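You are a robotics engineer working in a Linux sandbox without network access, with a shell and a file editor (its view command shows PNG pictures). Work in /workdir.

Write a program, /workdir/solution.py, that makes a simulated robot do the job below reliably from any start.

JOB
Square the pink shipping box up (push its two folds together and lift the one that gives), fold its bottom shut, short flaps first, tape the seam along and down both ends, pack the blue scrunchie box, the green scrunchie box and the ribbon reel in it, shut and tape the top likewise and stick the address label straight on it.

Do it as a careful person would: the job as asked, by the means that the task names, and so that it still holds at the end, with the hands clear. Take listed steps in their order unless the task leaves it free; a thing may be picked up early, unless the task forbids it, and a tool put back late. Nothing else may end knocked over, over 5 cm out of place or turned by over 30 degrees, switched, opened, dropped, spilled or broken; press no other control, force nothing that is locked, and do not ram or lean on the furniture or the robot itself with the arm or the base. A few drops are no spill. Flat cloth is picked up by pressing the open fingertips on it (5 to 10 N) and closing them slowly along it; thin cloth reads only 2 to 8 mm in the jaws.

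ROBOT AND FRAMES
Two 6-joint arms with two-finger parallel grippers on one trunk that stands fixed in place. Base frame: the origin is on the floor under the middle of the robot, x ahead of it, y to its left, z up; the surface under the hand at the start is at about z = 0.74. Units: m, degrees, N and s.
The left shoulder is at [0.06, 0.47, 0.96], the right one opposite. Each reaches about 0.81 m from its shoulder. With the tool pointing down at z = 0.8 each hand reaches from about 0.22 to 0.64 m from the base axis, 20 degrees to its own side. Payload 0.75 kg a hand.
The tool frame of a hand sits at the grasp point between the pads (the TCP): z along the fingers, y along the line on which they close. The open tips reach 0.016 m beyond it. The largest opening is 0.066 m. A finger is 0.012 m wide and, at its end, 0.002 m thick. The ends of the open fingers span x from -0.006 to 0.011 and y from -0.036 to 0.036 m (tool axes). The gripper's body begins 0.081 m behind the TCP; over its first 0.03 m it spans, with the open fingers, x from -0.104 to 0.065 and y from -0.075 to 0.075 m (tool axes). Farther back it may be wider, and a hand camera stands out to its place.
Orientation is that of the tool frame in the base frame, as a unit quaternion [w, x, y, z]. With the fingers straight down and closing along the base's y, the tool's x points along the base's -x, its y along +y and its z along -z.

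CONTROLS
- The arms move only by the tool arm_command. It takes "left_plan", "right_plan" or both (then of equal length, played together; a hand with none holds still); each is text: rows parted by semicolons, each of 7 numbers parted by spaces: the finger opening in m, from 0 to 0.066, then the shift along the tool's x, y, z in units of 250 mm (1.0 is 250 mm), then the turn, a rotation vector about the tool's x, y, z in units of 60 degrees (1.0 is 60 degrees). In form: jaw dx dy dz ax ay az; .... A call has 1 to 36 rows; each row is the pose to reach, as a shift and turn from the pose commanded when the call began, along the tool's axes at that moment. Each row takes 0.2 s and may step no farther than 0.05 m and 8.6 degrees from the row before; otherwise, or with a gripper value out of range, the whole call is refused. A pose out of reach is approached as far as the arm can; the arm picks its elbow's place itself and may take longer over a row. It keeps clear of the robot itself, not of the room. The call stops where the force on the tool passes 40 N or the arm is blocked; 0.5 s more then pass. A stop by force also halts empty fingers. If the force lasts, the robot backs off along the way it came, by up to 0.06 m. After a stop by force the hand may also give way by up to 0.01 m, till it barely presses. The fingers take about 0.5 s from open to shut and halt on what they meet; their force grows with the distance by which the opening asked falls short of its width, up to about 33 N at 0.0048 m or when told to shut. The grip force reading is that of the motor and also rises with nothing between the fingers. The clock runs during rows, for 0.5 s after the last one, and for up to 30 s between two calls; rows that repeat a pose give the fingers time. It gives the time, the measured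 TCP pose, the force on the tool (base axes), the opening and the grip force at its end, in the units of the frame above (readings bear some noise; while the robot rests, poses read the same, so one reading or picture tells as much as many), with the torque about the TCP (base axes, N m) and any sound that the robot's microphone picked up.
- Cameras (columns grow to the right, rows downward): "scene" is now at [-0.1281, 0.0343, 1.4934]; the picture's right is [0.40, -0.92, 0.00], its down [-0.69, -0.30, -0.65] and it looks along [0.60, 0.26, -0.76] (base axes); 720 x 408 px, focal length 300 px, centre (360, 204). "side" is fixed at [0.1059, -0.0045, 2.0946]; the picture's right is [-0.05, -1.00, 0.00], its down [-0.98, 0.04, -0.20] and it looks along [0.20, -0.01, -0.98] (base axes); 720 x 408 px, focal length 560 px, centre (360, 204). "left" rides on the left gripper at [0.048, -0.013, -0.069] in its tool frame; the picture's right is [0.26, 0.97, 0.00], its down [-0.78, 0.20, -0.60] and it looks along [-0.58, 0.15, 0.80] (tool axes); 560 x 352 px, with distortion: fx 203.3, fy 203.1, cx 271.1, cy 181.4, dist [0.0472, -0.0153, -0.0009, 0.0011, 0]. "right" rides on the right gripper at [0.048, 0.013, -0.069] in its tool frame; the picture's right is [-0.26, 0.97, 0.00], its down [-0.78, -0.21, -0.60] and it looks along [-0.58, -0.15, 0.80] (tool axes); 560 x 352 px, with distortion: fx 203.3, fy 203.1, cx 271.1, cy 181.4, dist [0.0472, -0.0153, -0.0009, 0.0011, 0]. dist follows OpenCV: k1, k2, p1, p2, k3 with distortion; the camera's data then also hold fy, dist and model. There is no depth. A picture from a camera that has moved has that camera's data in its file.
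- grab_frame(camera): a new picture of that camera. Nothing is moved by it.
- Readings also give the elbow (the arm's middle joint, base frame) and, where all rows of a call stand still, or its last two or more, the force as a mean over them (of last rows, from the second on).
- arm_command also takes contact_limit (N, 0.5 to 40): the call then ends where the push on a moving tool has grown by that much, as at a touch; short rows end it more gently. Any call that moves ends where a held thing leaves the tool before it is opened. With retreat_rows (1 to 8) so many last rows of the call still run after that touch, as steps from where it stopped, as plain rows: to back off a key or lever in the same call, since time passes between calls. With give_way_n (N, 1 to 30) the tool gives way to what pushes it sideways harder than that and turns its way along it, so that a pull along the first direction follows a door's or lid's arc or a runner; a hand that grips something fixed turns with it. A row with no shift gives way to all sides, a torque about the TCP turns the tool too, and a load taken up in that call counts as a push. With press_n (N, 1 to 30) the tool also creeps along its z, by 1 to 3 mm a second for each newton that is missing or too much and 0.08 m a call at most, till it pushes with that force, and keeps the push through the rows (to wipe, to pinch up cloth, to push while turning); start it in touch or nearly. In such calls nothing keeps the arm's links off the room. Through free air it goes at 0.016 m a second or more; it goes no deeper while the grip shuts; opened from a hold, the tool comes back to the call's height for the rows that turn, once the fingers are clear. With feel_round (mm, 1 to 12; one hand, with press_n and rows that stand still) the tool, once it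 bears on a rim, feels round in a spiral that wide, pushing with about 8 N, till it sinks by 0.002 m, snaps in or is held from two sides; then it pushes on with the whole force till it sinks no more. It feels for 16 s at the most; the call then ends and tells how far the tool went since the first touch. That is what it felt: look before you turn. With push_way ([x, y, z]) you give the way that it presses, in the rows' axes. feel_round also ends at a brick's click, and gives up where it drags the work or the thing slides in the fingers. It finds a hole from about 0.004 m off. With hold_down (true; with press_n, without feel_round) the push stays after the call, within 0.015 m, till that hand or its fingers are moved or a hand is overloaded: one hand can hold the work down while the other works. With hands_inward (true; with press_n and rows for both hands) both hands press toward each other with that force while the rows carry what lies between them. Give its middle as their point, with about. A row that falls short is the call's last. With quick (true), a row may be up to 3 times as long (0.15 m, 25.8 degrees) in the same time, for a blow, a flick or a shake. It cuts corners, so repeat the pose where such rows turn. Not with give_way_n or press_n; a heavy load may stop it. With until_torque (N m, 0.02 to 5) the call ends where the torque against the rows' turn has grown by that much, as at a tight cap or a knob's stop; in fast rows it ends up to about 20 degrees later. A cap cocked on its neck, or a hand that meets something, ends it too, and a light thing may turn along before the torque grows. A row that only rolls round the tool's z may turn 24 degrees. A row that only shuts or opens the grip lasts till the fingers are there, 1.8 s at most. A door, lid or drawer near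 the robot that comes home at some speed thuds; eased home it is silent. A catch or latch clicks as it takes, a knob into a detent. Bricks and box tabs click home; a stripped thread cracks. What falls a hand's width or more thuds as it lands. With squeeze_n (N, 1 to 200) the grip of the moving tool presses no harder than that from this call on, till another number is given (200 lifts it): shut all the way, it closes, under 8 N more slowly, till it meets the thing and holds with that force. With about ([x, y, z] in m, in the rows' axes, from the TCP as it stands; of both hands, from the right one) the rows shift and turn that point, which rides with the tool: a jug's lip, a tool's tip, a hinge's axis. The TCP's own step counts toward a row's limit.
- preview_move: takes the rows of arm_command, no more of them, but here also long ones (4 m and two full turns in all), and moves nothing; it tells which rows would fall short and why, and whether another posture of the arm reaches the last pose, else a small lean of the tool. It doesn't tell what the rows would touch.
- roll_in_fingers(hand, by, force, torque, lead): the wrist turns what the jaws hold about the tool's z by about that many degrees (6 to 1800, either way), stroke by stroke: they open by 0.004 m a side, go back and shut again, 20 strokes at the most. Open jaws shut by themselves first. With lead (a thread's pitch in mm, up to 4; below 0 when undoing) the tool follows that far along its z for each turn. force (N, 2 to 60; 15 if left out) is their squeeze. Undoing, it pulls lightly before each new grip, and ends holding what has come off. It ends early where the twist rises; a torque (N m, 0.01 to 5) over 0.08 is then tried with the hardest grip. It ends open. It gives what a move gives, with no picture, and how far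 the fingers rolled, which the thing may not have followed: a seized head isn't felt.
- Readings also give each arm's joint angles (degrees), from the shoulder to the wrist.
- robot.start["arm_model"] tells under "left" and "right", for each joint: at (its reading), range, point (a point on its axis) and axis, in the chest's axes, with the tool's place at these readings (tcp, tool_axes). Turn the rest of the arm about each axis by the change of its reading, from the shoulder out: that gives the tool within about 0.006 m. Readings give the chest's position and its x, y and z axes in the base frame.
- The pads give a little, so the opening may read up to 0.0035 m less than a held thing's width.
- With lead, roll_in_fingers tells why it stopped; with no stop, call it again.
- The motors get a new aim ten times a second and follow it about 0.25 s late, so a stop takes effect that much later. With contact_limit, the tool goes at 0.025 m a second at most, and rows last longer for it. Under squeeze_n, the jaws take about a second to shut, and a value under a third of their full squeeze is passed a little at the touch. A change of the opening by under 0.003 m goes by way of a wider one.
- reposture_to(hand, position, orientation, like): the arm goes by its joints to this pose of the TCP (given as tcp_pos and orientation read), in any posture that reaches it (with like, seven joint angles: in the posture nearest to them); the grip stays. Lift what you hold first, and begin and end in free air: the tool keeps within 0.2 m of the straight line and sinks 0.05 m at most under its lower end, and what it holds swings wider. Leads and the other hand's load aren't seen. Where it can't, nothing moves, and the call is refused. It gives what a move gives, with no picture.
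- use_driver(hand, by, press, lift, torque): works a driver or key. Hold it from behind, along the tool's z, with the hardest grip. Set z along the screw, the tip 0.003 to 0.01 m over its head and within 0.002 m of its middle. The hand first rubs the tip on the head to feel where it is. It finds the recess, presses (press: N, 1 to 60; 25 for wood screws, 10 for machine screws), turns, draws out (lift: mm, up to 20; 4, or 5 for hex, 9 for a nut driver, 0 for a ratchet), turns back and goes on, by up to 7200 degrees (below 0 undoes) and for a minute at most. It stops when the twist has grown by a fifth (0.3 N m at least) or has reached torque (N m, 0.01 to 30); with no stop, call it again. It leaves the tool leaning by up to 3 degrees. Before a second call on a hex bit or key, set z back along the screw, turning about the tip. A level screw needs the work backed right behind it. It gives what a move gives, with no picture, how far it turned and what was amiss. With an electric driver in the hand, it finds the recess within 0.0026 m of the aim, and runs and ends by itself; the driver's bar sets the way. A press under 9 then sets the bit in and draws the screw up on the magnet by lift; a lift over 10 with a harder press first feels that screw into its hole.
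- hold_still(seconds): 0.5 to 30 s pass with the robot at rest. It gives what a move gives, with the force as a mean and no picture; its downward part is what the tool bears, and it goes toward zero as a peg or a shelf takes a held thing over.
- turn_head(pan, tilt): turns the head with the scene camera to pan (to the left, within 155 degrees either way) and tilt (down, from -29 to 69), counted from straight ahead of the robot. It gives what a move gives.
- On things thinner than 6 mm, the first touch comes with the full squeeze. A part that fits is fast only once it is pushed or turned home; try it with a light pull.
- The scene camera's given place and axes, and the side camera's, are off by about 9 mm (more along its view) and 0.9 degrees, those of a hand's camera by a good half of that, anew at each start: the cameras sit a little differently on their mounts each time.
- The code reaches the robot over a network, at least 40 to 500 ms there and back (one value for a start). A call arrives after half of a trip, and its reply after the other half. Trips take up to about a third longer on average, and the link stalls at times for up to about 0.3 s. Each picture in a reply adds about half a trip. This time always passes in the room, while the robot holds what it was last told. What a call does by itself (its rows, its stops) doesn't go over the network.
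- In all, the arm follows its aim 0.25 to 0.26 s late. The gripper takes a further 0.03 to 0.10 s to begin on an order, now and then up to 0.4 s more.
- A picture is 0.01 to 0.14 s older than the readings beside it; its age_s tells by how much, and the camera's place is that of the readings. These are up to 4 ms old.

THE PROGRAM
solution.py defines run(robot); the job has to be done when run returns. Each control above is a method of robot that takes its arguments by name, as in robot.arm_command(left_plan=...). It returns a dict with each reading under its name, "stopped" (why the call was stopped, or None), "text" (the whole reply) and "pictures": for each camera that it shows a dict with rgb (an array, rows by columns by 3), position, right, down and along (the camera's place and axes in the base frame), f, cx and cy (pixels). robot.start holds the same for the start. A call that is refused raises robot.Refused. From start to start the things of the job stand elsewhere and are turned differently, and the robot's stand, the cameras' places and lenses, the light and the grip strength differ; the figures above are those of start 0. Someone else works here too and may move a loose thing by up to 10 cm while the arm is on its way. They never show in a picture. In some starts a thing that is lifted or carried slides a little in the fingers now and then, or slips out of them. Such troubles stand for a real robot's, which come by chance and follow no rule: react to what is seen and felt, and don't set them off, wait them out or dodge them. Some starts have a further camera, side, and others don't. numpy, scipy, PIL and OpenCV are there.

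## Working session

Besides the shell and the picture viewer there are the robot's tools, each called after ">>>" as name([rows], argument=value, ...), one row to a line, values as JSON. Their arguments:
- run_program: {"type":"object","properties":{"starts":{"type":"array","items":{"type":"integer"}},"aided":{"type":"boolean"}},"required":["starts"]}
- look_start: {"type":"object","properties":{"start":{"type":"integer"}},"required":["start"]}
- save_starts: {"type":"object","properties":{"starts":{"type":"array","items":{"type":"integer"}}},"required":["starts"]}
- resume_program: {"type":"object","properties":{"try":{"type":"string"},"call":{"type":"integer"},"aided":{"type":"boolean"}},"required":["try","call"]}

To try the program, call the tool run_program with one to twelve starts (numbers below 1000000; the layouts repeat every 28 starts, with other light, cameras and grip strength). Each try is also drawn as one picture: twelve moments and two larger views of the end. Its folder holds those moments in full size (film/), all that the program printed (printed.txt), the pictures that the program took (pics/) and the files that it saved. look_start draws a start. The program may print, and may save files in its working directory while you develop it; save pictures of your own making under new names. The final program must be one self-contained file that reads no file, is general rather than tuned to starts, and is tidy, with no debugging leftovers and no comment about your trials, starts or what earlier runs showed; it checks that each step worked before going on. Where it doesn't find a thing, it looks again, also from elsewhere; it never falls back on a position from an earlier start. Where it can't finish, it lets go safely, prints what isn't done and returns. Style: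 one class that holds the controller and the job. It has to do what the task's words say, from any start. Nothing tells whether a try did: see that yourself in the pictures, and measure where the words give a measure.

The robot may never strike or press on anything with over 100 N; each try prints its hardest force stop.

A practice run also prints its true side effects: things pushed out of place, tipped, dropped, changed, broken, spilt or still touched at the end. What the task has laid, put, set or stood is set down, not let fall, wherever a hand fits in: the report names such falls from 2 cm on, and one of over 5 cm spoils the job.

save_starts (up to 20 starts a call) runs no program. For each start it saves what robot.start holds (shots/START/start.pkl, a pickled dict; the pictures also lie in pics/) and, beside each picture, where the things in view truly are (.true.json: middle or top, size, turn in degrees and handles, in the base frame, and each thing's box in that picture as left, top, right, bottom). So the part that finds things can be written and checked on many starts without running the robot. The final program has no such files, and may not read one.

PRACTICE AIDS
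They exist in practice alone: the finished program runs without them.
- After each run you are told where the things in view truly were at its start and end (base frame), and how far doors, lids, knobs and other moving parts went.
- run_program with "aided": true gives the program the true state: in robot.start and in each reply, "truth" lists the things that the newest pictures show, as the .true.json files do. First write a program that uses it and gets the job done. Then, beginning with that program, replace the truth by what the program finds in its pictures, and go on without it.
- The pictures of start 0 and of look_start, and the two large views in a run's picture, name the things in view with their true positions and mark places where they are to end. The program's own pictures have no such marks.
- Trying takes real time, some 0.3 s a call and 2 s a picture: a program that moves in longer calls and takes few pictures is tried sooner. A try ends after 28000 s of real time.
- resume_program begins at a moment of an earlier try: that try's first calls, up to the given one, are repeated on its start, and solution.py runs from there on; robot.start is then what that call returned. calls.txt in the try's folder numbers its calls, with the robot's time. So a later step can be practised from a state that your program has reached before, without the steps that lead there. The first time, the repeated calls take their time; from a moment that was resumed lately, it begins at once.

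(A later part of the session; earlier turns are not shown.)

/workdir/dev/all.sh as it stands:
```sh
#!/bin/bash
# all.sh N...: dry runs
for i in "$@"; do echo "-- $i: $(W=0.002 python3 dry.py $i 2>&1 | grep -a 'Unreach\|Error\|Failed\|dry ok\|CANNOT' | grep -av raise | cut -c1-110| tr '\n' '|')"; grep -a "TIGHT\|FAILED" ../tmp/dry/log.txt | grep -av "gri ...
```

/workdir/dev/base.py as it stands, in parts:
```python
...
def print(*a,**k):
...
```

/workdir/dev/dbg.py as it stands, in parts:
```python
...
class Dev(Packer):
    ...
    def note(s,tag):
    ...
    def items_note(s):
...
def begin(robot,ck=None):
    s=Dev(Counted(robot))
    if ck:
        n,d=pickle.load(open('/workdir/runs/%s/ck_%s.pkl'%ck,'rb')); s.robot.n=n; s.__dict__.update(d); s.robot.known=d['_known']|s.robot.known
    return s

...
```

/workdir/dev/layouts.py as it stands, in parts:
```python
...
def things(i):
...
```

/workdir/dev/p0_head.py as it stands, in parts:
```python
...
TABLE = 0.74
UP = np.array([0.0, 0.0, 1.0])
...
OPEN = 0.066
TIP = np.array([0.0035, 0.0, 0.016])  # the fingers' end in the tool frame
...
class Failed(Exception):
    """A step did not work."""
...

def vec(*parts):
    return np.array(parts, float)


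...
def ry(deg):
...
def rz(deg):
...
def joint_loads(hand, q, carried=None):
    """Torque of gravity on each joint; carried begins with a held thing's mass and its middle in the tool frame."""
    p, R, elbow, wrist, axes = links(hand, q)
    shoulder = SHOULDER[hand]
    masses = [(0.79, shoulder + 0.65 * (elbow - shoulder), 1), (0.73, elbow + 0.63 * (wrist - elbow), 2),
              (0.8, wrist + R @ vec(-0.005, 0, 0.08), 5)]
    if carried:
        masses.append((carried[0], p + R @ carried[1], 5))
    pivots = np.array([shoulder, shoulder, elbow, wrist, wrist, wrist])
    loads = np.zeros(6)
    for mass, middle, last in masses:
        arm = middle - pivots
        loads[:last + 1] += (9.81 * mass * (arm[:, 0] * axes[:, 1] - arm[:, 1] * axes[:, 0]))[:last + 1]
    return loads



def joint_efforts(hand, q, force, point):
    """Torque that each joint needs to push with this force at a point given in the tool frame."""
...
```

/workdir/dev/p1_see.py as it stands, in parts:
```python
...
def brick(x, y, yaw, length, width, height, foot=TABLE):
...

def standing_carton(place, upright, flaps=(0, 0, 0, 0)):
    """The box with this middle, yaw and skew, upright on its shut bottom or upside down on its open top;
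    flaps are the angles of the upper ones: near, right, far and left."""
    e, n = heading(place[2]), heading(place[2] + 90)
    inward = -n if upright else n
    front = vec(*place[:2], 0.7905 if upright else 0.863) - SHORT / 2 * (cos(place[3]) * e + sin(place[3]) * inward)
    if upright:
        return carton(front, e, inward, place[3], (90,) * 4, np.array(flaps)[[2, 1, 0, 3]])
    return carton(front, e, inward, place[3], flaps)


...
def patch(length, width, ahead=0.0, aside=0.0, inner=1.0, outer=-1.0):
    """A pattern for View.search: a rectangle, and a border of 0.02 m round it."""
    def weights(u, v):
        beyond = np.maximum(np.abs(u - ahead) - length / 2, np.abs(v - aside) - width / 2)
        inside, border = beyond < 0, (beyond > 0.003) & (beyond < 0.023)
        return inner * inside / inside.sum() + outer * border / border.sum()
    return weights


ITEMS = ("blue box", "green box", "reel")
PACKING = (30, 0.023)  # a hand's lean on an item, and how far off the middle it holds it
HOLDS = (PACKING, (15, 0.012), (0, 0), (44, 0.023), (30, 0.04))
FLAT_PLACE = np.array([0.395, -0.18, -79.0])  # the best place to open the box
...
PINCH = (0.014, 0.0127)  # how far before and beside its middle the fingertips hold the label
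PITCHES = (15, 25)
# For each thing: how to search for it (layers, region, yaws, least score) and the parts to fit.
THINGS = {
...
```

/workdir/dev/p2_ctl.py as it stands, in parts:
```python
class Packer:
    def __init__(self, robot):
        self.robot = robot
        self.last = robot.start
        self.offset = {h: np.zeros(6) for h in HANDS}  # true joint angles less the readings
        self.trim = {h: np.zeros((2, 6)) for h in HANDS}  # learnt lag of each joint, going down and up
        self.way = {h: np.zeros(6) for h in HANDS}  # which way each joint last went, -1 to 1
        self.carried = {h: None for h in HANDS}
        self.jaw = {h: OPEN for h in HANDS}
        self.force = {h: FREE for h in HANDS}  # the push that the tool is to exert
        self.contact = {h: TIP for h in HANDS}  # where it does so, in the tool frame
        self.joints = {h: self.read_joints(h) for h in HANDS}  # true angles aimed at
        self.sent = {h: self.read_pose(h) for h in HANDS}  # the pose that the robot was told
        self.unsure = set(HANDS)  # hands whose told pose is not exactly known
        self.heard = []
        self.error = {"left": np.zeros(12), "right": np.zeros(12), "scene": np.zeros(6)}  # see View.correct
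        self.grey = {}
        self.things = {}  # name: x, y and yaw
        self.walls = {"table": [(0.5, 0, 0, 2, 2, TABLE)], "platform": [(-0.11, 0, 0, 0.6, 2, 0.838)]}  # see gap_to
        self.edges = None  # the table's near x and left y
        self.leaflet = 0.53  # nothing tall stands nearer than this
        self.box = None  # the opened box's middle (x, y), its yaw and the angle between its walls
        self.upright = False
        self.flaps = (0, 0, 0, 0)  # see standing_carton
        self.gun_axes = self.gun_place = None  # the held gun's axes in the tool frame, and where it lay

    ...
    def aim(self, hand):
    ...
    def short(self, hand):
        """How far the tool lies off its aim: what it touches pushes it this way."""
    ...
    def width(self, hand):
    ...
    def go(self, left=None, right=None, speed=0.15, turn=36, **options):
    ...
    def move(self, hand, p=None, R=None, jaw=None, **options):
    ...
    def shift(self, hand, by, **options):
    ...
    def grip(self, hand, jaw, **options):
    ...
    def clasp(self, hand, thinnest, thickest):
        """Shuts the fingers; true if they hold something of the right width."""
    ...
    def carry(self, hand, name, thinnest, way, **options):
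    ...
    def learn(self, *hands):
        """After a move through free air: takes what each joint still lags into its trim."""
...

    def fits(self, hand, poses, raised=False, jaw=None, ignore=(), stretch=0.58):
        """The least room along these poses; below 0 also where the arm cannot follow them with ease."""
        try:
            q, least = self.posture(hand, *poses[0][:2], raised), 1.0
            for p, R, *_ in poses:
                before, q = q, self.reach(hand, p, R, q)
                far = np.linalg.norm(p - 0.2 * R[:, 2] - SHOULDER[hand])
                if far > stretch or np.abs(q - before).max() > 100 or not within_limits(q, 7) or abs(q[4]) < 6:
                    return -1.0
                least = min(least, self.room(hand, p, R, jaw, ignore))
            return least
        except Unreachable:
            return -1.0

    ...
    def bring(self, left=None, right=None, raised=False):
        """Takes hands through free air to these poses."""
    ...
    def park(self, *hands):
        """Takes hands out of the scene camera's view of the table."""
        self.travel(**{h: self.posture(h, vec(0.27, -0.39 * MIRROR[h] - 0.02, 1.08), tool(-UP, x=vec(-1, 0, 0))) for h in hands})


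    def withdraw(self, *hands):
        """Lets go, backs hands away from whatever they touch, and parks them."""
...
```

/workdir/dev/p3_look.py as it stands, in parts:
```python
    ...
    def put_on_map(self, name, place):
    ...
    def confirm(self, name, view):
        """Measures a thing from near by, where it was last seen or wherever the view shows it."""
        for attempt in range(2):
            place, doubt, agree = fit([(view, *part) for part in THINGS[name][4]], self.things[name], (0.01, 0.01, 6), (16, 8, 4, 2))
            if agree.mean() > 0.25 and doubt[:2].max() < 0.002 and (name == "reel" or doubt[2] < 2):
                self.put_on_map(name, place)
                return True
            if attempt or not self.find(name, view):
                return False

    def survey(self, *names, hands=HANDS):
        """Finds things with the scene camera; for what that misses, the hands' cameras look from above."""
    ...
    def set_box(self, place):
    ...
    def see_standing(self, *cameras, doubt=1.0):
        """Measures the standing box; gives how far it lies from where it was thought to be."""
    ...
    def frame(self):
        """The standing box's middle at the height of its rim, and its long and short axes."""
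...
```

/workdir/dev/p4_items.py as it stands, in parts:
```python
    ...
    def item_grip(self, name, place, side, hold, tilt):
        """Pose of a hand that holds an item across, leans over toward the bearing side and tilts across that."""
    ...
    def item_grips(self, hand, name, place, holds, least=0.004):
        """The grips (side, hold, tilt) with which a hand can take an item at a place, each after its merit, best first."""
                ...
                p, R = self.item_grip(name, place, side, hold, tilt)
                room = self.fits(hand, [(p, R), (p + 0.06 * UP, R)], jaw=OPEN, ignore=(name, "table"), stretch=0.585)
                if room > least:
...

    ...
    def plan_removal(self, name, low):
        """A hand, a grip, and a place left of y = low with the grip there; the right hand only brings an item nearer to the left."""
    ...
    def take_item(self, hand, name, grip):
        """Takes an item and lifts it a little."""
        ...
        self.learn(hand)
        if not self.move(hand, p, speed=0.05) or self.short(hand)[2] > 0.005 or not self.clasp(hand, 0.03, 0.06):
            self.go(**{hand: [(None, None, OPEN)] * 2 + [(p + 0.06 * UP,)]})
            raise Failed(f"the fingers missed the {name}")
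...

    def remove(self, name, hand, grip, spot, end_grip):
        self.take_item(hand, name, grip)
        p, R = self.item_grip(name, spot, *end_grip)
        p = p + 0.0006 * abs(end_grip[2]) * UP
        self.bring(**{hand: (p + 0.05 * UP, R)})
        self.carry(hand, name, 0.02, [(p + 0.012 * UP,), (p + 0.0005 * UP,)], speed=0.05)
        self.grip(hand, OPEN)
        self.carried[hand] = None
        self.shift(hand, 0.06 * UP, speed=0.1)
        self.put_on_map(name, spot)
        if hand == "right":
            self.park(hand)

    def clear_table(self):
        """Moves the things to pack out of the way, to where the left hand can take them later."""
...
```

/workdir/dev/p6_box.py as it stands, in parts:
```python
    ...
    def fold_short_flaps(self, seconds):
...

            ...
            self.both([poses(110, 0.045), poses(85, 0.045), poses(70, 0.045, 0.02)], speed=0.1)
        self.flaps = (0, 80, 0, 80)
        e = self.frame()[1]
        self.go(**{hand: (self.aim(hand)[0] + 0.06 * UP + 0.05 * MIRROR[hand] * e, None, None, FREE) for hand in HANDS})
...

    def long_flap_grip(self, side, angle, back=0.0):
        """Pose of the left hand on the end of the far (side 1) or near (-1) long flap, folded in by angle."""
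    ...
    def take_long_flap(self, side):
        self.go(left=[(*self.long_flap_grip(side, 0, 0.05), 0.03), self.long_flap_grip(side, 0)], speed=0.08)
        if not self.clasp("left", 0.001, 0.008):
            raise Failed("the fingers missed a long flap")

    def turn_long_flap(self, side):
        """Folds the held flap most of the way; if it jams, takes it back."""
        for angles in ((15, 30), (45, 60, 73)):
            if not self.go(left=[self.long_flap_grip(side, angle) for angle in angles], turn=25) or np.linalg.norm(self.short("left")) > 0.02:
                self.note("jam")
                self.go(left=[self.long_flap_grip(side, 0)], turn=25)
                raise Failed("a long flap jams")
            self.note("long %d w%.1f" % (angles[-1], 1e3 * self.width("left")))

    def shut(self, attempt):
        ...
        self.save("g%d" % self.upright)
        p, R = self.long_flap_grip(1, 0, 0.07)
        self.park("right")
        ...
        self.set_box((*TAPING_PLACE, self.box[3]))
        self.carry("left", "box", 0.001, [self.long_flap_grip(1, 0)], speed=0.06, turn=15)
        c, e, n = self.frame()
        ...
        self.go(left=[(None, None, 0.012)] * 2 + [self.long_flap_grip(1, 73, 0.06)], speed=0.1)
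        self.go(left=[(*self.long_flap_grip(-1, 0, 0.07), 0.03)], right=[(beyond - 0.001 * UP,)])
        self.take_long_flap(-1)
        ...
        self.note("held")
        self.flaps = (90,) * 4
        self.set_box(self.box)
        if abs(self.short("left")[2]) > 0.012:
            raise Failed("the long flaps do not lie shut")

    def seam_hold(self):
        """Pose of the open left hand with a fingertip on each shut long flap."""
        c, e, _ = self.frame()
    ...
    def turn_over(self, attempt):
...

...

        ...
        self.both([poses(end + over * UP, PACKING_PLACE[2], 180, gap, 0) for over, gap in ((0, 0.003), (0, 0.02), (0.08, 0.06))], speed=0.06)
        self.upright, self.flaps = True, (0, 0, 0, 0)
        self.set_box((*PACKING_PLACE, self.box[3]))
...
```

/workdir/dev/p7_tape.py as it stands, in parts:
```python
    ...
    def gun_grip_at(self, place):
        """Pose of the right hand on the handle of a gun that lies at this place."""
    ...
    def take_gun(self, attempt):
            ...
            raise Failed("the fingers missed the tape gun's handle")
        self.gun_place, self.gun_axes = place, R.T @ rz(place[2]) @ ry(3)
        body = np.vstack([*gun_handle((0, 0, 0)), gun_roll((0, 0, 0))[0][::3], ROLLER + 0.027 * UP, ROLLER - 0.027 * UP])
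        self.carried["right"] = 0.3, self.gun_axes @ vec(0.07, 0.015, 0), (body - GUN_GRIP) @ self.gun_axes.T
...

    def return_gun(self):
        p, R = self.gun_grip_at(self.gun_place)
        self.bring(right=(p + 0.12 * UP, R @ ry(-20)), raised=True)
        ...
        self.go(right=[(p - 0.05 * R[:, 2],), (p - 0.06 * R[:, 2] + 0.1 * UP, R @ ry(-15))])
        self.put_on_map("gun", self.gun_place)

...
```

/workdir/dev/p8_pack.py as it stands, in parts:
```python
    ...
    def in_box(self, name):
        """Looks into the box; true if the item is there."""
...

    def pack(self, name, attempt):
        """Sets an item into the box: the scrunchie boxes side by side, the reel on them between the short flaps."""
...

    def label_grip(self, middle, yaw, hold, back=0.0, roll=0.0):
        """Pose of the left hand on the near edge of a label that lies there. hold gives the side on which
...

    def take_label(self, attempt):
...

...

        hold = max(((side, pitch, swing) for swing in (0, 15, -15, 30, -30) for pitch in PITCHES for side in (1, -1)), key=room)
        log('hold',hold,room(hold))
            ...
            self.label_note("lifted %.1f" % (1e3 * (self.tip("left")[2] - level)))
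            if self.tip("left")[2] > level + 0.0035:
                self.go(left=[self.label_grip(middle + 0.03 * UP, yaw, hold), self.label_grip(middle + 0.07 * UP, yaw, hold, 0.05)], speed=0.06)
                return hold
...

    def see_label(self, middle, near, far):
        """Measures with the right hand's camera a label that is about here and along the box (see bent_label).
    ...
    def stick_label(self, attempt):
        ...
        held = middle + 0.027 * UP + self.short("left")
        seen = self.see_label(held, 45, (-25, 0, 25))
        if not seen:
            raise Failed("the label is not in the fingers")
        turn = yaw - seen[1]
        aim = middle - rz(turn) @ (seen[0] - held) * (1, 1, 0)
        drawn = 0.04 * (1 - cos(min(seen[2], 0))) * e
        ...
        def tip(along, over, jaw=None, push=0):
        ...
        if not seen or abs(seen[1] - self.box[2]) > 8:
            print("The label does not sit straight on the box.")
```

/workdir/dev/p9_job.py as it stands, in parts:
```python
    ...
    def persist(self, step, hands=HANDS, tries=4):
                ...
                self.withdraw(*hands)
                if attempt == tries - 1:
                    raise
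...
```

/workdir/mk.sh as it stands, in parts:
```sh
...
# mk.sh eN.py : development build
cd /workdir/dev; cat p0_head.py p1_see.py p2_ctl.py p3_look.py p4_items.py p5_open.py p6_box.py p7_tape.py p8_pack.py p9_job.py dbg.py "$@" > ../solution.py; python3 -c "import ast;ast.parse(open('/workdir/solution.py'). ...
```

```bash
cd /workdir/dev; cat p5_open.py; grep -a -B1 -A12 "FAILED" ../runs/068_start3/log.txt | cut -c1-160 | head -50
```

```text
    # ------------------------------------------------------------------ opening the box

    def fold_poses(self, flat, heights, gaps, angle=0.0):
        """Poses of the shut fingers at the flat box's folds, the right one raised on its arc by angle.
        They lean so that a corner of their tips bears on each crease: only there does a push open the box."""
        e, n = heading(flat[2]), heading(flat[2] + 90)
        c, corner = vec(*flat[:2], TABLE), vec(-0.002, 0, 0.016)
        lean, aside = np.interp(angle, (24, 48), (21, 28)), np.interp(flat[2], (-110, -75), (0.4, 0.1))
        left, right = tool(sin(lean) * e - cos(lean) * UP + aside * n, x=-e), tool(-sin(14) * e - cos(14) * UP, x=e)
        arc = SHORT * ((cos(angle) - 1) * e + sin(angle) * UP)
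        return ((c - (0.18 + gaps[0]) * e + (0.011 * sin(lean) + heights[0]) * UP - left @ corner, left),
                (c + (0.18 + gaps[1]) * e + arc + (0.011 * sin(14) + heights[1]) * UP - right @ corner, right))

    def flap_grip(self, place, slant):
        """Pose of the right hand on the upper near flap of the opened box, as it lies, and the pose before that."""
        e, n = heading(place[2]), heading(place[2] + 90)
        p = vec(*place[:2], TABLE + 0.008) + SHORT * (cos(place[3]) * e + sin(place[3]) * UP) - 0.105 * n
        R = tool(cos(28) * heading(place[2] + 90 + slant) - sin(28) * UP, y=UP)
        return (p - 0.036 / cos(slant) * heading(place[2] + 90 + slant) + 0.003 * UP, R), (p, R)

    def flap_slant(self, place):
        """The room for the right hand at the opened box's flap, and the best slant to come in at."""
        return max((min(self.fits("right", self.flap_grip(place, slant), jaw=0.055, ignore=("flat box", "table")), 0.02)
                    - 1e-4 * abs(slant - 58), slant) for slant in (58, 50, 42))

    def room_to_open(self, flat):
        """The least room that the hands have to open the flat box at this place and to take it up."""
        poses = zip(HANDS, *(self.fold_poses(flat, (0, 0), (gap, gap)) for gap in (0.012, -0.008)))
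        room = min(self.fits(hand, way, jaw=0, ignore=("flat box", "table"), stretch=0.57) for hand, *way in poses)
        front = flat[:2] - 0.075 * heading(flat[2])[:2]
        return room if room < -0.01 else min(room, self.flap_slant(vec(*front, flat[2], 27))[0])

    def flat_gap(self, flat):
        """How far the flat box at this place keeps from other things and from the table's ends."""
        rim = [(u, v, 0.0) for u in np.linspace(-0.18, 0.18, 19) for v in np.linspace(-0.123, 0.123, 13)]
        rim = vec(*flat[:2], 0.75) + np.array(rim) @ rz(flat[2]).T
        gaps = [gap_to(wall, rim).min() for name, walls in self.walls.items() if name not in ("flat box", "table") for wall in walls]
        return min(*gaps, self.leaflet + 0.01 - rim[:, 0].max(), flat[0] - self.edges[0] - 0.09)

    def pressing(self, hand, lean, flat, height):
        """Pose of shut fingers over that hand's end of the flat box."""
        along, top = (-0.15, 0.7473) if hand == "left" else (0.06, 0.7535)
        spot = vec(*flat[:2], top + height + 0.0055 * sin(lean)) + along * heading(flat[2])
        home = unit((SHOULDER[hand] - spot) * (1, 1, 0))
        R = tool(-cos(lean) * UP - sin(lean) * home, x=home)
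        return spot - R @ TIP, R, 0.0

    def flat_goal(self, yaws):
        """Where to slide the flat box so that both hands can work on it."""
        flat = self.things["flat box"]
        least = min(self.flat_gap(flat), 0.008)

        def merit(goal):
            gaps = [self.flat_gap(flat + part * (goal - flat)) - least for part in (0.3, 0.6)]
            crowding = min(self.flat_gap(goal) - 0.012, 0) + 0.5 * min(*gaps, 0)
            room = np.clip(self.room_to_open(goal), -0.05, 0.02) if crowding > -0.02 else -0.05
            return room + crowding - np.linalg.norm((goal - FLAT_PLACE) * (0.05, 0.05, 0.0004))

        return max((vec(*goal) for goal in product(np.arange(0.35, 0.45, 0.015), np.arange(-0.26, -0.05, 0.015), yaws)), key=merit)

    def slide_flat(self, leans, goal):
        """Slides the flat box under the fingertips of the hands whose leans are given."""
        def poses(*steps):
            flat = self.things["flat box"]
            return {h: [self.pressing(h, lean, flat + part * (goal - flat), height) for part, height in steps] for h, lean in leans.items()}

        self.jaw.update(dict.fromkeys(leans, 0.0))
        self.bring(**{hand: way[0] for hand, way in poses((0, 0.05)).items()})
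        if self.sees_flat(leans):
            self.go(**poses((0, 0.012), (0, -0.004), (0.33, -0.004), (0.67, -0.004), (1, -0.004), (1, 0.05)), speed=0.055)
            self.put_on_map("flat box", goal)
            if self.sees_flat(leans):
                return
        self.withdraw(*HANDS)
        self.survey("flat box")

    def sees_flat(self, hands):
        """Measures the flat box with these hands' cameras; true if it is about where it was thought to be."""
        was = self.things["flat box"]
        views = [self.look(hand) for hand in hands]
        place, _, agree = fit([(view, *THINGS["flat box"][4][0]) for view in views], was, (0.01, 0.01, 3), (24, 12, 6, 3, 2))
        if agree.mean() < 0.3 or np.linalg.norm(place[:2] - was[:2]) > 0.03:
            return False
        self.put_on_map("flat box", place)
        return True

    def place_flat(self):
        """Slides the flat box to where it is opened."""
        for _ in range(4):
            flat = self.things["flat box"]
            goal = self.flat_goal(FLAT_PLACE[2] + vec(0, -7, 7))
            if abs(flat[2] - goal[2]) < 6 and self.room_to_open(flat) > min(0.012, self.room_to_open(goal) - 0.004):
                return
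            leans = [lean for lean in (10, 20, 30, 40) if self.fits(
                "left", [self.pressing("left", lean, place, 0) for place in (flat, goal)], jaw=0, ignore=("flat box", "table")) > 0.004]
            if leans:
                self.slide_flat({"left": leans[0], "right": 0}, goal)
            else:
                self.slide_flat({"right": 0}, self.flat_goal([flat[2]]))

    def open_flat(self, attempt):
        """Pushes the flat box's folds together and lifts the one that gives, so far that the box stays open."""
        push, height = ((15, 0.005), (20, 0.0035), (22, 0.006))[attempt % 3]
        self.survey("flat box", *ITEMS, "gun")
        self.clear_table()
        self.place_flat()
        self.save("c")
        self.jaw.update(left=0.0, right=0.0)
        self.bring(*self.fold_poses(self.things["flat box"], (0.05, 0.05), (0.01, 0.01)))
        if not self.sees_flat(HANDS):
            raise Failed("the flat box is no longer where it was")
        flat = self.things["flat box"]
        e = heading(flat[2])
        self.both([self.fold_poses(flat, (over, over), (0.007, 0.009)) for over in (0.015, -0.005)], speed=0.04)
        heights = vec(-0.005, self.short("right")[2] - 0.005 + height)

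        def poses(gap, push, angle=0.0):
            left, right = self.fold_poses(flat, heights, (0.007, gap), angle)
            return (*left, 0.0, 0.6 * push * e), (*right, 0.0, -push * e)

        self.both([poses(0.009, 0), poses(0.005, 0)], speed=0.03)
        heights[1] -= self.short("right")[2]
        self.both([poses(-0.009, 0), poses(-0.009, push)], speed=0.03)
        before = self.span()
        self.note("pushed")
        gave = self.both([poses(-0.009, push, angle) for angle in range(3, 25, 3)], speed=0.02) and 0.005 < before - self.span() < 0.02
        self.note("lifted %.1f" % (1e3 * (before - self.span())))
        if not gave:
            self.both([poses(-0.009, 4), poses(0.009, 0)], speed=0.06)
            raise Failed("the flat box's fold does not give")
        self.both([poses(-0.009, 8, angle) for angle in (33, 48, 60, 68)], speed=0.1)
        self.wait(4)
        self.note("raised")
        p = self.aim("right")[0]
        self.go(left=(None, None, None, FREE), right=[(p + 0.016 * e + 0.006 * UP, None, None, FREE), (p + 0.06 * e + 0.06 * UP,)], speed=0.05)
        self.shift("left", 0.1 * UP - 0.015 * e)
        self.walls["flat box"] = [(*flat, 0.36, 0.246, 0.82)]
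        self.park(*HANDS)
        self.box = self.see_box(lying_carton, vec(*(flat[:2] - 0.075 * e[:2]), flat[2], 26), (0.015, 0.015, 4, 8))
        if self.box[3] < 15:
            raise Failed("the box has fallen flat again")

    def stand_up(self, attempt):
        """Takes the opened box by a bottom flap and stands it on its top flaps."""
        if attempt:
            self.box = self.see_box(lying_carton, self.box, (0.015, 0.015, 4, 4))
        slant = self.flap_slant(self.box)[1]
        before, _ = self.flap_grip(self.box, slant)
        self.jaw["right"] = 0.055
        self.bring(right=(before[0] + 0.06 * UP, before[1]))
        self.box = self.see_box(lying_carton, self.box, (0.01, 0.01, 3, 3), ("scene", "right"))
        before, (p, R) = self.flap_grip(self.box, slant)
        self.go(right=[before, (p, R)], speed=0.06)
        if not self.clasp("right", 0.001, 0.012):
            self.go(right=[(None, None, 0.055)] * 2 + [before], speed=0.06)
            raise Failed("the fingers missed the bottom flap")
        self.note("flap w%.1f" % (1e3 * self.width("right")))
        place = vec(*STANDING_PLACE, self.box[3])
        e, n = heading(place[2]), heading(place[2] + 90)
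        down = vec(*place[:2], TABLE + 0.226) + SHORT / 2 * heading(place[2] + place[3])
        hanging = tool(-cos(slant) * UP - sin(slant) * e, y=n)
        self.carry("right", "box", 0.001, [(p + 0.1 * UP,), (p + 0.16 * UP,), (down + 0.035 * UP, hanging)], speed=0.1, turn=25)
        self.note("hanging")
        self.carry("right", "box", 0.001, [(down - 0.003 * UP,)], speed=0.04)
        self.note("down")
        back = down - 0.06 * hanging[:, 2]
        self.go(right=[(None, None, 0.03)] * 2 + [(back,), (back + 0.05 * UP,)], speed=0.08)
        del self.things["flat box"], self.walls["flat box"]
        self.set_box(place)
        self.park("right")
        self.see_standing(doubt=1.5)
   #53 lifted 1.4 t138 short [3 -3 6] [5 -10 3] BOX [0.390 -0.023 0.762] yaw -80.0 tilt 11 Lw=2
FAILED #54 t141 the flat box's fold does not give open_flat:1240
== c call 59 
   #65 pushed t162 short [3 -2 6] [1 -4 -2] BOX [0.390 -0.023 0.742] yaw -82.0 tilt 0 Fb=0.2 Lw=2
   #66 lifted 12.6 t166 short [3 -2 6] [1 2 9] BOX [0.391 -0.024 0.742] yaw -82.0 tilt 0 Lw=31.5
   #68 raised t173 short [2 -2 7] [-2 5 -1] BOX [0.388 -0.026 0.744] yaw -82.0 tilt 1 Lw=74.8
   #72 box [0.392 -0.032] [-81.6 25.0] ag [94] BOX [0.391 -0.032 0.742] yaw -82.0 tilt 0
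== s2 call 72 opening the box t182
   #75 box [0.392 -0.030] [-82.4 28.0] ag [82 75] BOX [0.391 -0.032 0.742] yaw -82.0 tilt 0 Ft=0.2 Lw=26.4
   #77 flap w6.6 t194 short [-2 2 3] [2 1 1] BOX [0.390 -0.012 0.766] yaw -76.0 tilt 13 Bb=-7.1 Fb=0.4 Rb=-1.1 Ft=0.4 Lw=2
   #78 hanging t199 short [-2 2 4] [-2 2 0] BOX [0.332 -0.055 0.896] yaw -76.0 tilt 89 Bb=-1.8 Fb=0.4 Rb=-1.1 Ft=1.4 Lt=-1.3 Lw=23.9
   #79 down t201 short [-2 2 4] [-0 11 26] BOX [0.336 -0.048 0.880] yaw -76.0 tilt 90 Bb=0.5 Fb=0.4 Rb=-1.1 Ft=1.4 Lt=-1.3 Lw=23.9
   #82 box [0.400 -0.116] [-80.3 25.0] ag [87] BOX [0.355 -0.054 0.864] yaw -81.0 tilt 90 Bb=-0.3 Fb=0.4 Rb=-1.5 Bt=1.2 Rt=-1.5
== s3 call 82 standing it up t209
--
   tape seam 9999999999999999999 left end 00000 right end 99999
FAILED #162 t434 no tape is seen on the left end tape:1577
   #165 box [0.355 -0.179] [-65.2 88.7] ag [89] BOX [0.284 -0.211 0.864] yaw -66.0 tilt 90 Bb=90.3 Fb=90.2 Lb=90 Rb=90 Ft=1.9 Rt=-1.1 Lw=89.2
   ERR gun [1 -2] 0.8
   gun slip 1.3 [-1 -4 3 4 1] ag [90 81] model-true [1 -5 -4] fit-true [-2 4 -2] tilt 91
   #177 box [0.356 -0.178] [-66.0 89.6] ag [89] BOX [0.284 -0.211 0.864] yaw -66.0 tilt 90 Bb=90.3 Fb=90.3 Lb=90 Bt=0.7 Ft=1.9 Lt=-1 Lw=89.2
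== t0 call 177 
   #178 roll aim [134 -50] at [131 1 -50] w21.8 F [-0 -1 1] L [1 -2 2] 18 box [1 -3] -66 
   #179 roll aim [118 -50] at [111 -0 -50] w21.8 F [4 -7 -5] L [1 -2 2] 19 box [1 -3] -66 
   #180 >> heard: rip, rip
   #180 roll aim [118 -2] at [107 -1 -7] w22.0 F [3 2 -11] L [1 -2 2] 19 box [1 -3] -66 rip rip
   #181 >> heard: rip, rip, rip
   #181 roll aim [24 9] at [28 -0 8] w22.0 F [7 -5 -3] L [1 -2 2] 18 box [1 -3] -66 rip rip rip
   #185 box [0.357 -0.179] [-66.1 88.8] ag [81] BOX [0.284 -0.211 0.864] yaw -66.0 tilt 90 Bb=90.3 Fb=90.3 Lb=90 Bt=0.7 Ft=1.8 Lt=-1 Lw=89.2
--
   tape seam 9999999999999999999 left end 00000 right end 99999
FAILED #202 t539 no tape is seen on the left end tape:1577
CRASH Failed('no tape is seen on the left end') tape:1577 < logged:1848 < persist:1721 < persist:1853 < do:1857 < main:1891 < run:1887
```

```bash
cd /workdir/dev; python3 - <<'E'
import re
def sub(f,*pairs):
    s=open(f).read()
    for a,b in pairs:
        assert s.count(a)==1,(f,a,s.count(a)); s=s.replace(a,b)
    open(f,'w').write(s)
sub('p0_head.py',('''def vec(*parts):''','''class Spoilt(Failed):
    """A step went wrong in a way that trying again cannot mend."""


def vec(*parts):'''),("    return loads\n\n\n\n","    return loads\n\n\n"))
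sub('p1_see.py',("PITCHES = (15, 25)\n",""),("    return weights\n\n\n\n\n","    return weights\n\n\n"))
sub('p2_ctl.py',("self.gun_axes = self.gun_place = None  # the held gun's axes in the tool frame, and where it lay","self.gun_axes = self.gun_home = None  # the held gun's axes in the tool frame, and where it first lay"),
 ("for h in hands})\n\n\n    def withdraw","for h in hands})\n\n    def withdraw"))
sub('p3_look.py',("agree.mean() > 0.25 and doubt","agree.mean() > 0.18 and doubt"))
sub('p4_items.py',("raised=False","raised=False") if 0 else ("jaw=OPEN, ignore=(name, \"table\"), stretch=0.585)","jaw=0.06, ignore=(name, \"table\"), stretch=0.585)"),
 ("""        if not self.move(hand, p, speed=0.05) or self.short(hand)[2] > 0.005 or not self.clasp(hand, 0.03, 0.06):
""","""        down = self.go(**{hand: [(p + 0.009 * UP,), (), (None, None, 0.059), (p,)]}, speed=0.04)
        if not down or self.short(hand)[2] > 0.008 or not self.clasp(hand, 0.028, 0.058):
"""),
 ("""    def remove(self, name, hand, grip, spot, end_grip):
        self.take_item(hand, name, grip)
        p, R = self.item_grip(name, spot, *end_grip)
        p = p + 0.0006 * abs(end_grip[2]) * UP
""","""    def set_down(self, hand, name, spot, grip):
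        p, R = self.item_grip(name, spot, *grip)
        p = p + 0.0006 * abs(grip[2]) * UP
"""),
 ("""        self.grip(hand, OPEN)
        self.carried[hand] = None
        self.shift(hand, 0.06 * UP, speed=0.1)
        self.put_on_map(name, spot)
        if hand == "right":
            self.park(hand)
""","""        self.grip(hand, 0.061)
        self.carried[hand] = None
        self.shift(hand, 0.06 * UP, speed=0.1)
        self.put_on_map(name, spot)

    def remove(self, name, hand, grip, spot, end_grip):
        self.take_item(hand, name, grip)
        self.set_down(hand, name, spot, end_grip)
        if hand == "right":
            self.park(hand)
"""))
sub('p4_items.py',("[(p + 0.009 * UP,), (), (None, None, 0.059), (p,)]","[(p + 0.009 * UP,), (None,), (None, None, 0.059), (p,)]"))
s=open('p8_pack.py').read()
a=s.index("    def pack("); b=s.index("    def label_grip(")
s=s[:a]+'''    def lower_into_box(self, name):
        """Sets the held item in its place: the scrunchie boxes side by side, the reel on them between the short flaps."""
        along, across, floor, tilt = {"blue box": (0.04, 0.011, 0.748, 15), "green box": (-0.028, 0.011, 0.748, -7), "reel": (0, 0.025, 0.782, 4)}[name]

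        def poses():
            c, e, n = self.frame()
            (p, R), (_, steep) = (self.item_grip(name, c + along * e + across * n, self.box[2] - 90, PACKING, angle) for angle in (tilt, tilt + 15))
            p = p + (floor - TABLE + 0.0007 * abs(tilt)) * UP
            return (vec(*p[:2], 0.97), steep), (vec(*p[:2], 0.9), R), (p + 0.02 * UP, R), (p, R)

        self.bring(left=poses()[0])
        self.see_standing()
        high, inside, low, down = poses()
        self.carry("left", name, 0.02, [high, inside], speed=0.06)
        self.learn("left")
        self.carry("left", name, 0.02, [low, down], speed=0.04)
        self.note("down")
        self.grip("left", 0.061)
        self.carried["left"] = None
        self.go(left=[inside, high], speed=0.08)

    def pack(self, name, attempt):
        if attempt:
            self.see_standing()
            if self.in_box(name):
                return
        self.park("left")
        self.survey(name)
        was = self.things[name]
        grips = self.item_grips("left", name, was, [PACKING], -0.005)
        if not grips:
            plan = self.plan_removal(name, 0.054)
            if plan:
                self.remove(name, *plan)
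            raise Failed(f"the {name} lay where it could not be taken for packing")
        self.take_item("left", name, grips[0][1])
        try:
            self.lower_into_box(name)
        finally:
            if self.carried["left"] and self.width("left") > 0.02:
                self.set_down("left", name, was, grips[0][1])
        if not self.in_box(name):
            raise Failed(f"the {name} is not in the box")
        self.items_note()

'''+s[b:]
open('p8_pack.py','w').write(s)
sub('p8_pack.py',("for pitch in PITCHES for side","for pitch in (15, 25) for side"),
 ("""        seen = self.see_label(held, 45, (-25, 0, 25))
        if not seen:
            raise Failed("the label is not in the fingers")
""","""        seen = self.see_label(held, 45, (-25, 0, 25))
        if not seen and self.width("left") < 0.00015:
            raise Failed("the label is not in the fingers")
        seen = seen or (held, yaw, 0)
"""),
 ("""            print("The label does not sit straight on the box.")
""","""            raise Spoilt("the label is not seen to sit straight on the box")
"""),
 ("""            if self.tip("left")[2] > level + 0.0035:
""","""            if self.tip("left")[2] > level + 0.003:
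                self.carried["left"] = 0.0, TIP, (brick(*middle[:2], yaw, 0.06, 0.076, 0, middle[2]) - self.aim("left")[0]) @ self.aim("left")[1]
"""))
sub('p9_job.py',("                if attempt == tries - 1:","                if attempt == tries - 1 or isinstance(trouble, Spoilt):"))
sub('p7_tape.py',("        self.gun_place, self.gun_axes = place, R.T @ rz(place[2]) @ ry(3)\n","""        self.gun_axes = R.T @ rz(place[2]) @ ry(3)
        if self.gun_home is None:
            self.gun_home = place
"""),("p, R = self.gun_grip_at(self.gun_place)","p, R = self.gun_grip_at(self.gun_home)"),('self.put_on_map("gun", self.gun_place)','self.put_on_map("gun", self.gun_home)'))
sub('p6_box.py',("""        self.go(left=[(*self.long_flap_grip(side, 0, 0.05), 0.03), self.long_flap_grip(side, 0)], speed=0.08)
""","""        angle = self.flaps[1 + side]
        self.go(left=[(*self.long_flap_grip(side, angle, 0.05), 0.046 if angle else 0.03), self.long_flap_grip(side, angle)], speed=0.08)
"""),
("""        for angles in ((15, 30), (45, 60, 73)):
            if not self.go(left=[self.long_flap_grip(side, angle) for angle in angles], turn=25) or np.linalg.norm(self.short("left")) > 0.02:
                self.note("jam")
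                self.go(left=[self.long_flap_grip(side, 0)], turn=25)
                raise Failed("a long flap jams")
            self.note("long %d w%.1f" % (angles[-1], 1e3 * self.width("left")))
""","""        for angles in (np.maximum((15, 30), self.flaps[1 + side]), (45, 60, 73)):
            if not self.go(left=[self.long_flap_grip(side, angle) for angle in angles], turn=25) or np.linalg.norm(self.short("left")) > 0.02:
                self.note("jam")
                self.go(left=[self.long_flap_grip(side, self.flaps[1 + side])], turn=25)
                raise Failed("a long flap jams")
            self.note("long %d w%.1f" % (angles[-1], 1e3 * self.width("left")))
        self.flaps[1 + side] = 38
"""),
("        self.flaps = (0, 80, 0, 80)\n","        self.flaps[1::2] = 80\n"),
("p, R = self.long_flap_grip(1, 0, 0.07)","p, R = self.long_flap_grip(1, self.flaps[2], 0.07)"),
("""0.001, [self.long_flap_grip(1, 0)], speed""","""0.001, [self.long_flap_grip(1, self.flaps[2])], speed"""),
("(*self.long_flap_grip(-1, 0, 0.07), 0.03)","(*self.long_flap_grip(-1, self.flaps[0], 0.07), 0.03)"),
("""        self.flaps = (90,) * 4
        self.set_box(self.box)
        if abs(self.short("left")[2]) > 0.012:
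            raise Failed("the long flaps do not lie shut")
""","""        if abs(self.short("left")[2]) > 0.012:
            raise Failed("the long flaps do not lie shut")
        self.flaps[:] = 90
        self.set_box(self.box)
"""),
("self.upright, self.flaps = True, (0, 0, 0, 0)","self.upright, self.flaps[:] = True, 0"))
sub('p2_ctl.py',("self.flaps = (0, 0, 0, 0)  # see","self.flaps = np.zeros(4)  # see"))
sub('p1_see.py',("def standing_carton(place, upright, flaps=(0, 0, 0, 0)):","def standing_carton(place, upright, flaps):"),("np.array(flaps)[[2, 1, 0, 3]]","flaps[[2, 1, 0, 3]]"))
sub('dbg.py',("s.__dict__.update(d); s.robot.known","s.__dict__.update(d); s.flaps=vec(*s.flaps); s.robot.known"),("TRIES=2","TRIES=3"))
E
../mk.sh e44.py; ./all.sh 20 5 7 16 25 2 18 14 2>&1 | cut -c1-170
```

```text
-- 20: dry ok, t 576|
TIGHT left platform -8 [0.291 -0.040 0.865] ['shut']
-- 5: dry ok, t 567|
TIGHT left platform -8 [0.291 -0.040 0.865] ['shut']
-- 7: dry ok, t 591|
TIGHT left platform -8 [0.291 -0.040 0.865] ['shut']
-- 16: dry ok, t 628|
TIGHT left platform -8 [0.291 -0.040 0.865] ['shut']
-- 25: dry ok, t 589|
TIGHT left platform -8 [0.291 -0.040 0.865] ['shut']
-- 2: dry ok, t 628|
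TIGHT left platform -8 [0.291 -0.040 0.865] ['shut']
-- 18: <run_path>.Failed: the reel lies where it cannot be taken for packing|    m=M(); G['run'](m); print('dry ok, t %.0f'%m.t)|RuntimeError|
FAILED #163 t381 the reel lies where it cannot be taken for packing pack:1617
-- 14: dry ok, t 577|
TIGHT left platform -8 [0.291 -0.040 0.865] ['shut']Traceback (most recent call last):
  File "<stdin>", line 12, in <module>
  File "<stdin>", line 5, in sub
AssertionError: ('p1_see.py', '    return weights\n\n\n\n\n', 0)
```

```bash
ls -t /tmp/bash_jobs.$UID/ | head -3; d=/tmp/bash_jobs.$UID/$(ls -t /tmp/bash_jobs.$UID/ | sed -n 2p); ls $d; grep -l "lower_into_box" -r /tmp/bash_jobs.$UID/ | head
```

```text
76dddadbc8ef
76dddadbc8ef
```

```bash
cd /workdir/dev; cat > ed.py <<'E'
def sub(f,*pairs):
    s=open(f).read()
    for a,b in pairs:
        if s.count(a)!=1: print('!! NOT APPLIED',f,s.count(a),a[:70]); continue
        s=s.replace(a,b)
    open(f,'w').write(s)
def between(f,a,b,new):
    s=open(f).read(); i=s.index(a); j=s.index(b,i) if b else len(s); open(f,'w').write(s[:i]+new+s[j:])
E
python3 - <<'E'
from ed import *
sub('p1_see.py',("PITCHES = (15, 25)\n",""))
sub('p2_ctl.py',("self.gun_axes = self.gun_place = None  # the held gun's axes in the tool frame, and where it lay","self.gun_axes = self.gun_home = None  # the held gun's axes in the tool frame, and where it first lay"),
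 ("for h in hands})\n\n\n    def withdraw","for h in hands})\n\n    def withdraw"),("self.flaps = (0, 0, 0, 0)  # see","self.flaps = np.zeros(4)  # see"))
sub('p3_look.py',("agree.mean() > 0.25 and doubt","agree.mean() > 0.18 and doubt"))
sub('p4_items.py',("jaw=OPEN, ignore=(name, \"table\"), stretch=0.585)","jaw=0.06, ignore=(name, \"table\"), stretch=0.585)"),
 ("""        if not self.move(hand, p, speed=0.05) or self.short(hand)[2] > 0.005 or not self.clasp(hand, 0.03, 0.06):
""","""        down = self.go(**{hand: [(p + 0.009 * UP,), (None,), (None, None, 0.059), (p,)]}, speed=0.04)
        if not down or self.short(hand)[2] > 0.008 or not self.clasp(hand, 0.028, 0.058):
"""))
between('p4_items.py',"    def remove(","    def clear_table(",'''    def set_down(self, hand, name, spot, grip):
        p, R = self.item_grip(name, spot, *grip)
        p = p + 0.0006 * abs(grip[2]) * UP
        self.bring(**{hand: (p + 0.05 * UP, R)})
        self.carry(hand, name, 0.02, [(p + 0.012 * UP,), (p + 0.0005 * UP,)], speed=0.05)
        self.grip(hand, 0.061)
        self.carried[hand] = None
        self.shift(hand, 0.06 * UP, speed=0.1)
        self.put_on_map(name, spot)

    def remove(self, name, hand, grip, spot, end_grip):
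        self.take_item(hand, name, grip)
        self.set_down(hand, name, spot, end_grip)
        if hand == "right":
            self.park(hand)

''')
between('p8_pack.py',"    def pack(","    def label_grip(",'''    def lower_into_box(self, name):
        """Sets the held item in its place: the scrunchie boxes side by side, the reel on them between the short flaps."""
        along, across, floor, tilt = {"blue box": (0.04, 0.011, 0.748, 15), "green box": (-0.028, 0.011, 0.748, -7), "reel": (0, 0.025, 0.782, 4)}[name]

        def poses():
            c, e, n = self.frame()
            (p, R), (_, steep) = (self.item_grip(name, c + along * e + across * n, self.box[2] - 90, PACKING, angle) for angle in (tilt, tilt + 15))
            p = p + (floor - TABLE + 0.0007 * abs(tilt)) * UP
            return (vec(*p[:2], 0.97), steep), (vec(*p[:2], 0.9), R), (p + 0.02 * UP, R), (p, R)

        self.bring(left=poses()[0])
        self.see_standing()
        high, inside, low, down = poses()
        self.carry("left", name, 0.02, [high, inside], speed=0.06)
        self.learn("left")
        self.carry("left", name, 0.02, [low, down], speed=0.04)
        self.note("down")
        self.grip("left", 0.061)
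        self.carried["left"] = None
        self.go(left=[inside, high], speed=0.08)

    def pack(self, name, attempt):
        if attempt:
            self.see_standing()
            if self.in_box(name):
                return
        self.park("left")
        self.survey(name)
        if not self.item_grips("left", name, self.things[name], [PACKING], -0.005):
            plan = self.plan_removal(name, 0.054)
            if plan:
                self.remove(name, *plan)
        was = self.things[name]
        grips = self.item_grips("left", name, was, [PACKING], -0.005)
        if not grips:
            raise Failed(f"the {name} lies where it cannot be taken for packing")
        self.take_item("left", name, grips[0][1])
        try:
            self.lower_into_box(name)
        finally:
            if self.carried["left"] and self.width("left") > 0.02:
                self.set_down("left", name, was, grips[0][1])
        if not self.in_box(name):
            raise Failed(f"the {name} is not in the box")
        self.items_note()

''')
sub('p8_pack.py',("for pitch in PITCHES for side","for pitch in (15, 25) for side"),
 ("""        if not seen:
            raise Failed("the label is not in the fingers")
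""","""        if not seen and self.width("left") < 0.00015:
            raise Failed("the label is not in the fingers")
        seen = seen or (held, yaw, 0)
"""),
 ("""            print("The label does not sit straight on the box.")
""","""            raise Spoilt("the label is not seen to sit straight on the box")
"""),
 ("""            if self.tip("left")[2] > level + 0.0035:
""","""            if self.tip("left")[2] > level + 0.003:
                p, R = self.aim("left")
                self.carried["left"] = 0.0, TIP, (brick(*middle[:2], yaw, 0.06, 0.076, 0, middle[2]) - p) @ R
"""))
sub('p9_job.py',("                if attempt == tries - 1:","                if attempt == tries - 1 or isinstance(trouble, Spoilt):"))
sub('p7_tape.py',("        self.gun_place, self.gun_axes = place, R.T @ rz(place[2]) @ ry(3)\n","""        self.gun_axes = R.T @ rz(place[2]) @ ry(3)
        if self.gun_home is None:
            self.gun_home = place
"""),("p, R = self.gun_grip_at(self.gun_place)","p, R = self.gun_grip_at(self.gun_home)"),('self.put_on_map("gun", self.gun_place)','self.put_on_map("gun", self.gun_home)'))
sub('p6_box.py',("""        self.go(left=[(*self.long_flap_grip(side, 0, 0.05), 0.03), self.long_flap_grip(side, 0)], speed=0.08)
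""","""        angle = self.flaps[1 + side]
        self.go(left=[(*self.long_flap_grip(side, angle, 0.05), 0.046 if angle else 0.03), self.long_flap_grip(side, angle)], speed=0.08)
"""),
("for angles in ((15, 30), (45, 60, 73)):","for angles in (np.maximum((15, 30), self.flaps[1 + side]), (45, 60, 73)):"),
("self.go(left=[self.long_flap_grip(side, 0)], turn=25)","self.go(left=[self.long_flap_grip(side, self.flaps[1 + side])], turn=25)"),
("""% (angles[-1], 1e3 * self.width("left")))
""","""% (angles[-1], 1e3 * self.width("left")))
        self.flaps[1 + side] = 38
"""),
("        self.flaps = (0, 80, 0, 80)\n","        self.flaps[1::2] = 80\n"),
("p, R = self.long_flap_grip(1, 0, 0.07)","p, R = self.long_flap_grip(1, self.flaps[2], 0.07)"),
("""0.001, [self.long_flap_grip(1, 0)], speed""","""0.001, [self.long_flap_grip(1, self.flaps[2])], speed"""),
("(*self.long_flap_grip(-1, 0, 0.07), 0.03)","(*self.long_flap_grip(-1, self.flaps[0], 0.07), 0.03)"),
("""        self.flaps = (90,) * 4
        self.set_box(self.box)
        if abs(self.short("left")[2]) > 0.012:
            raise Failed("the long flaps do not lie shut")
""","""        if abs(self.short("left")[2]) > 0.012:
            raise Failed("the long flaps do not lie shut")
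        self.flaps[:] = 90
        self.set_box(self.box)
"""),
("self.upright, self.flaps = True, (0, 0, 0, 0)","self.upright, self.flaps[:] = True, 0"))
sub('p1_see.py',("def standing_carton(place, upright, flaps=(0, 0, 0, 0)):","def standing_carton(place, upright, flaps):"),("np.array(flaps)[[2, 1, 0, 3]]","flaps[[2, 1, 0, 3]]"))
sub('dbg.py',("s.__dict__.update(d); s.robot.known","s.__dict__.update(d); s.flaps=vec(*s.flaps); s.robot.known"),("TRIES=2","TRIES=3"))
E
../mk.sh e44.py; ./all.sh 20 18 19 7 2>&1 | cut -c1-170
```

```text
-- 20: dry ok, t 573|
TIGHT left platform -8 [0.291 -0.040 0.865] ['shut']
-- 18: dry ok, t 613|
TIGHT left platform -8 [0.291 -0.040 0.865] ['shut']
-- 19: dry ok, t 617|
TIGHT left platform -8 [0.291 -0.040 0.865] ['shut']
-- 7: dry ok, t 595|
TIGHT left platform -8 [0.291 -0.040 0.865] ['shut']
```

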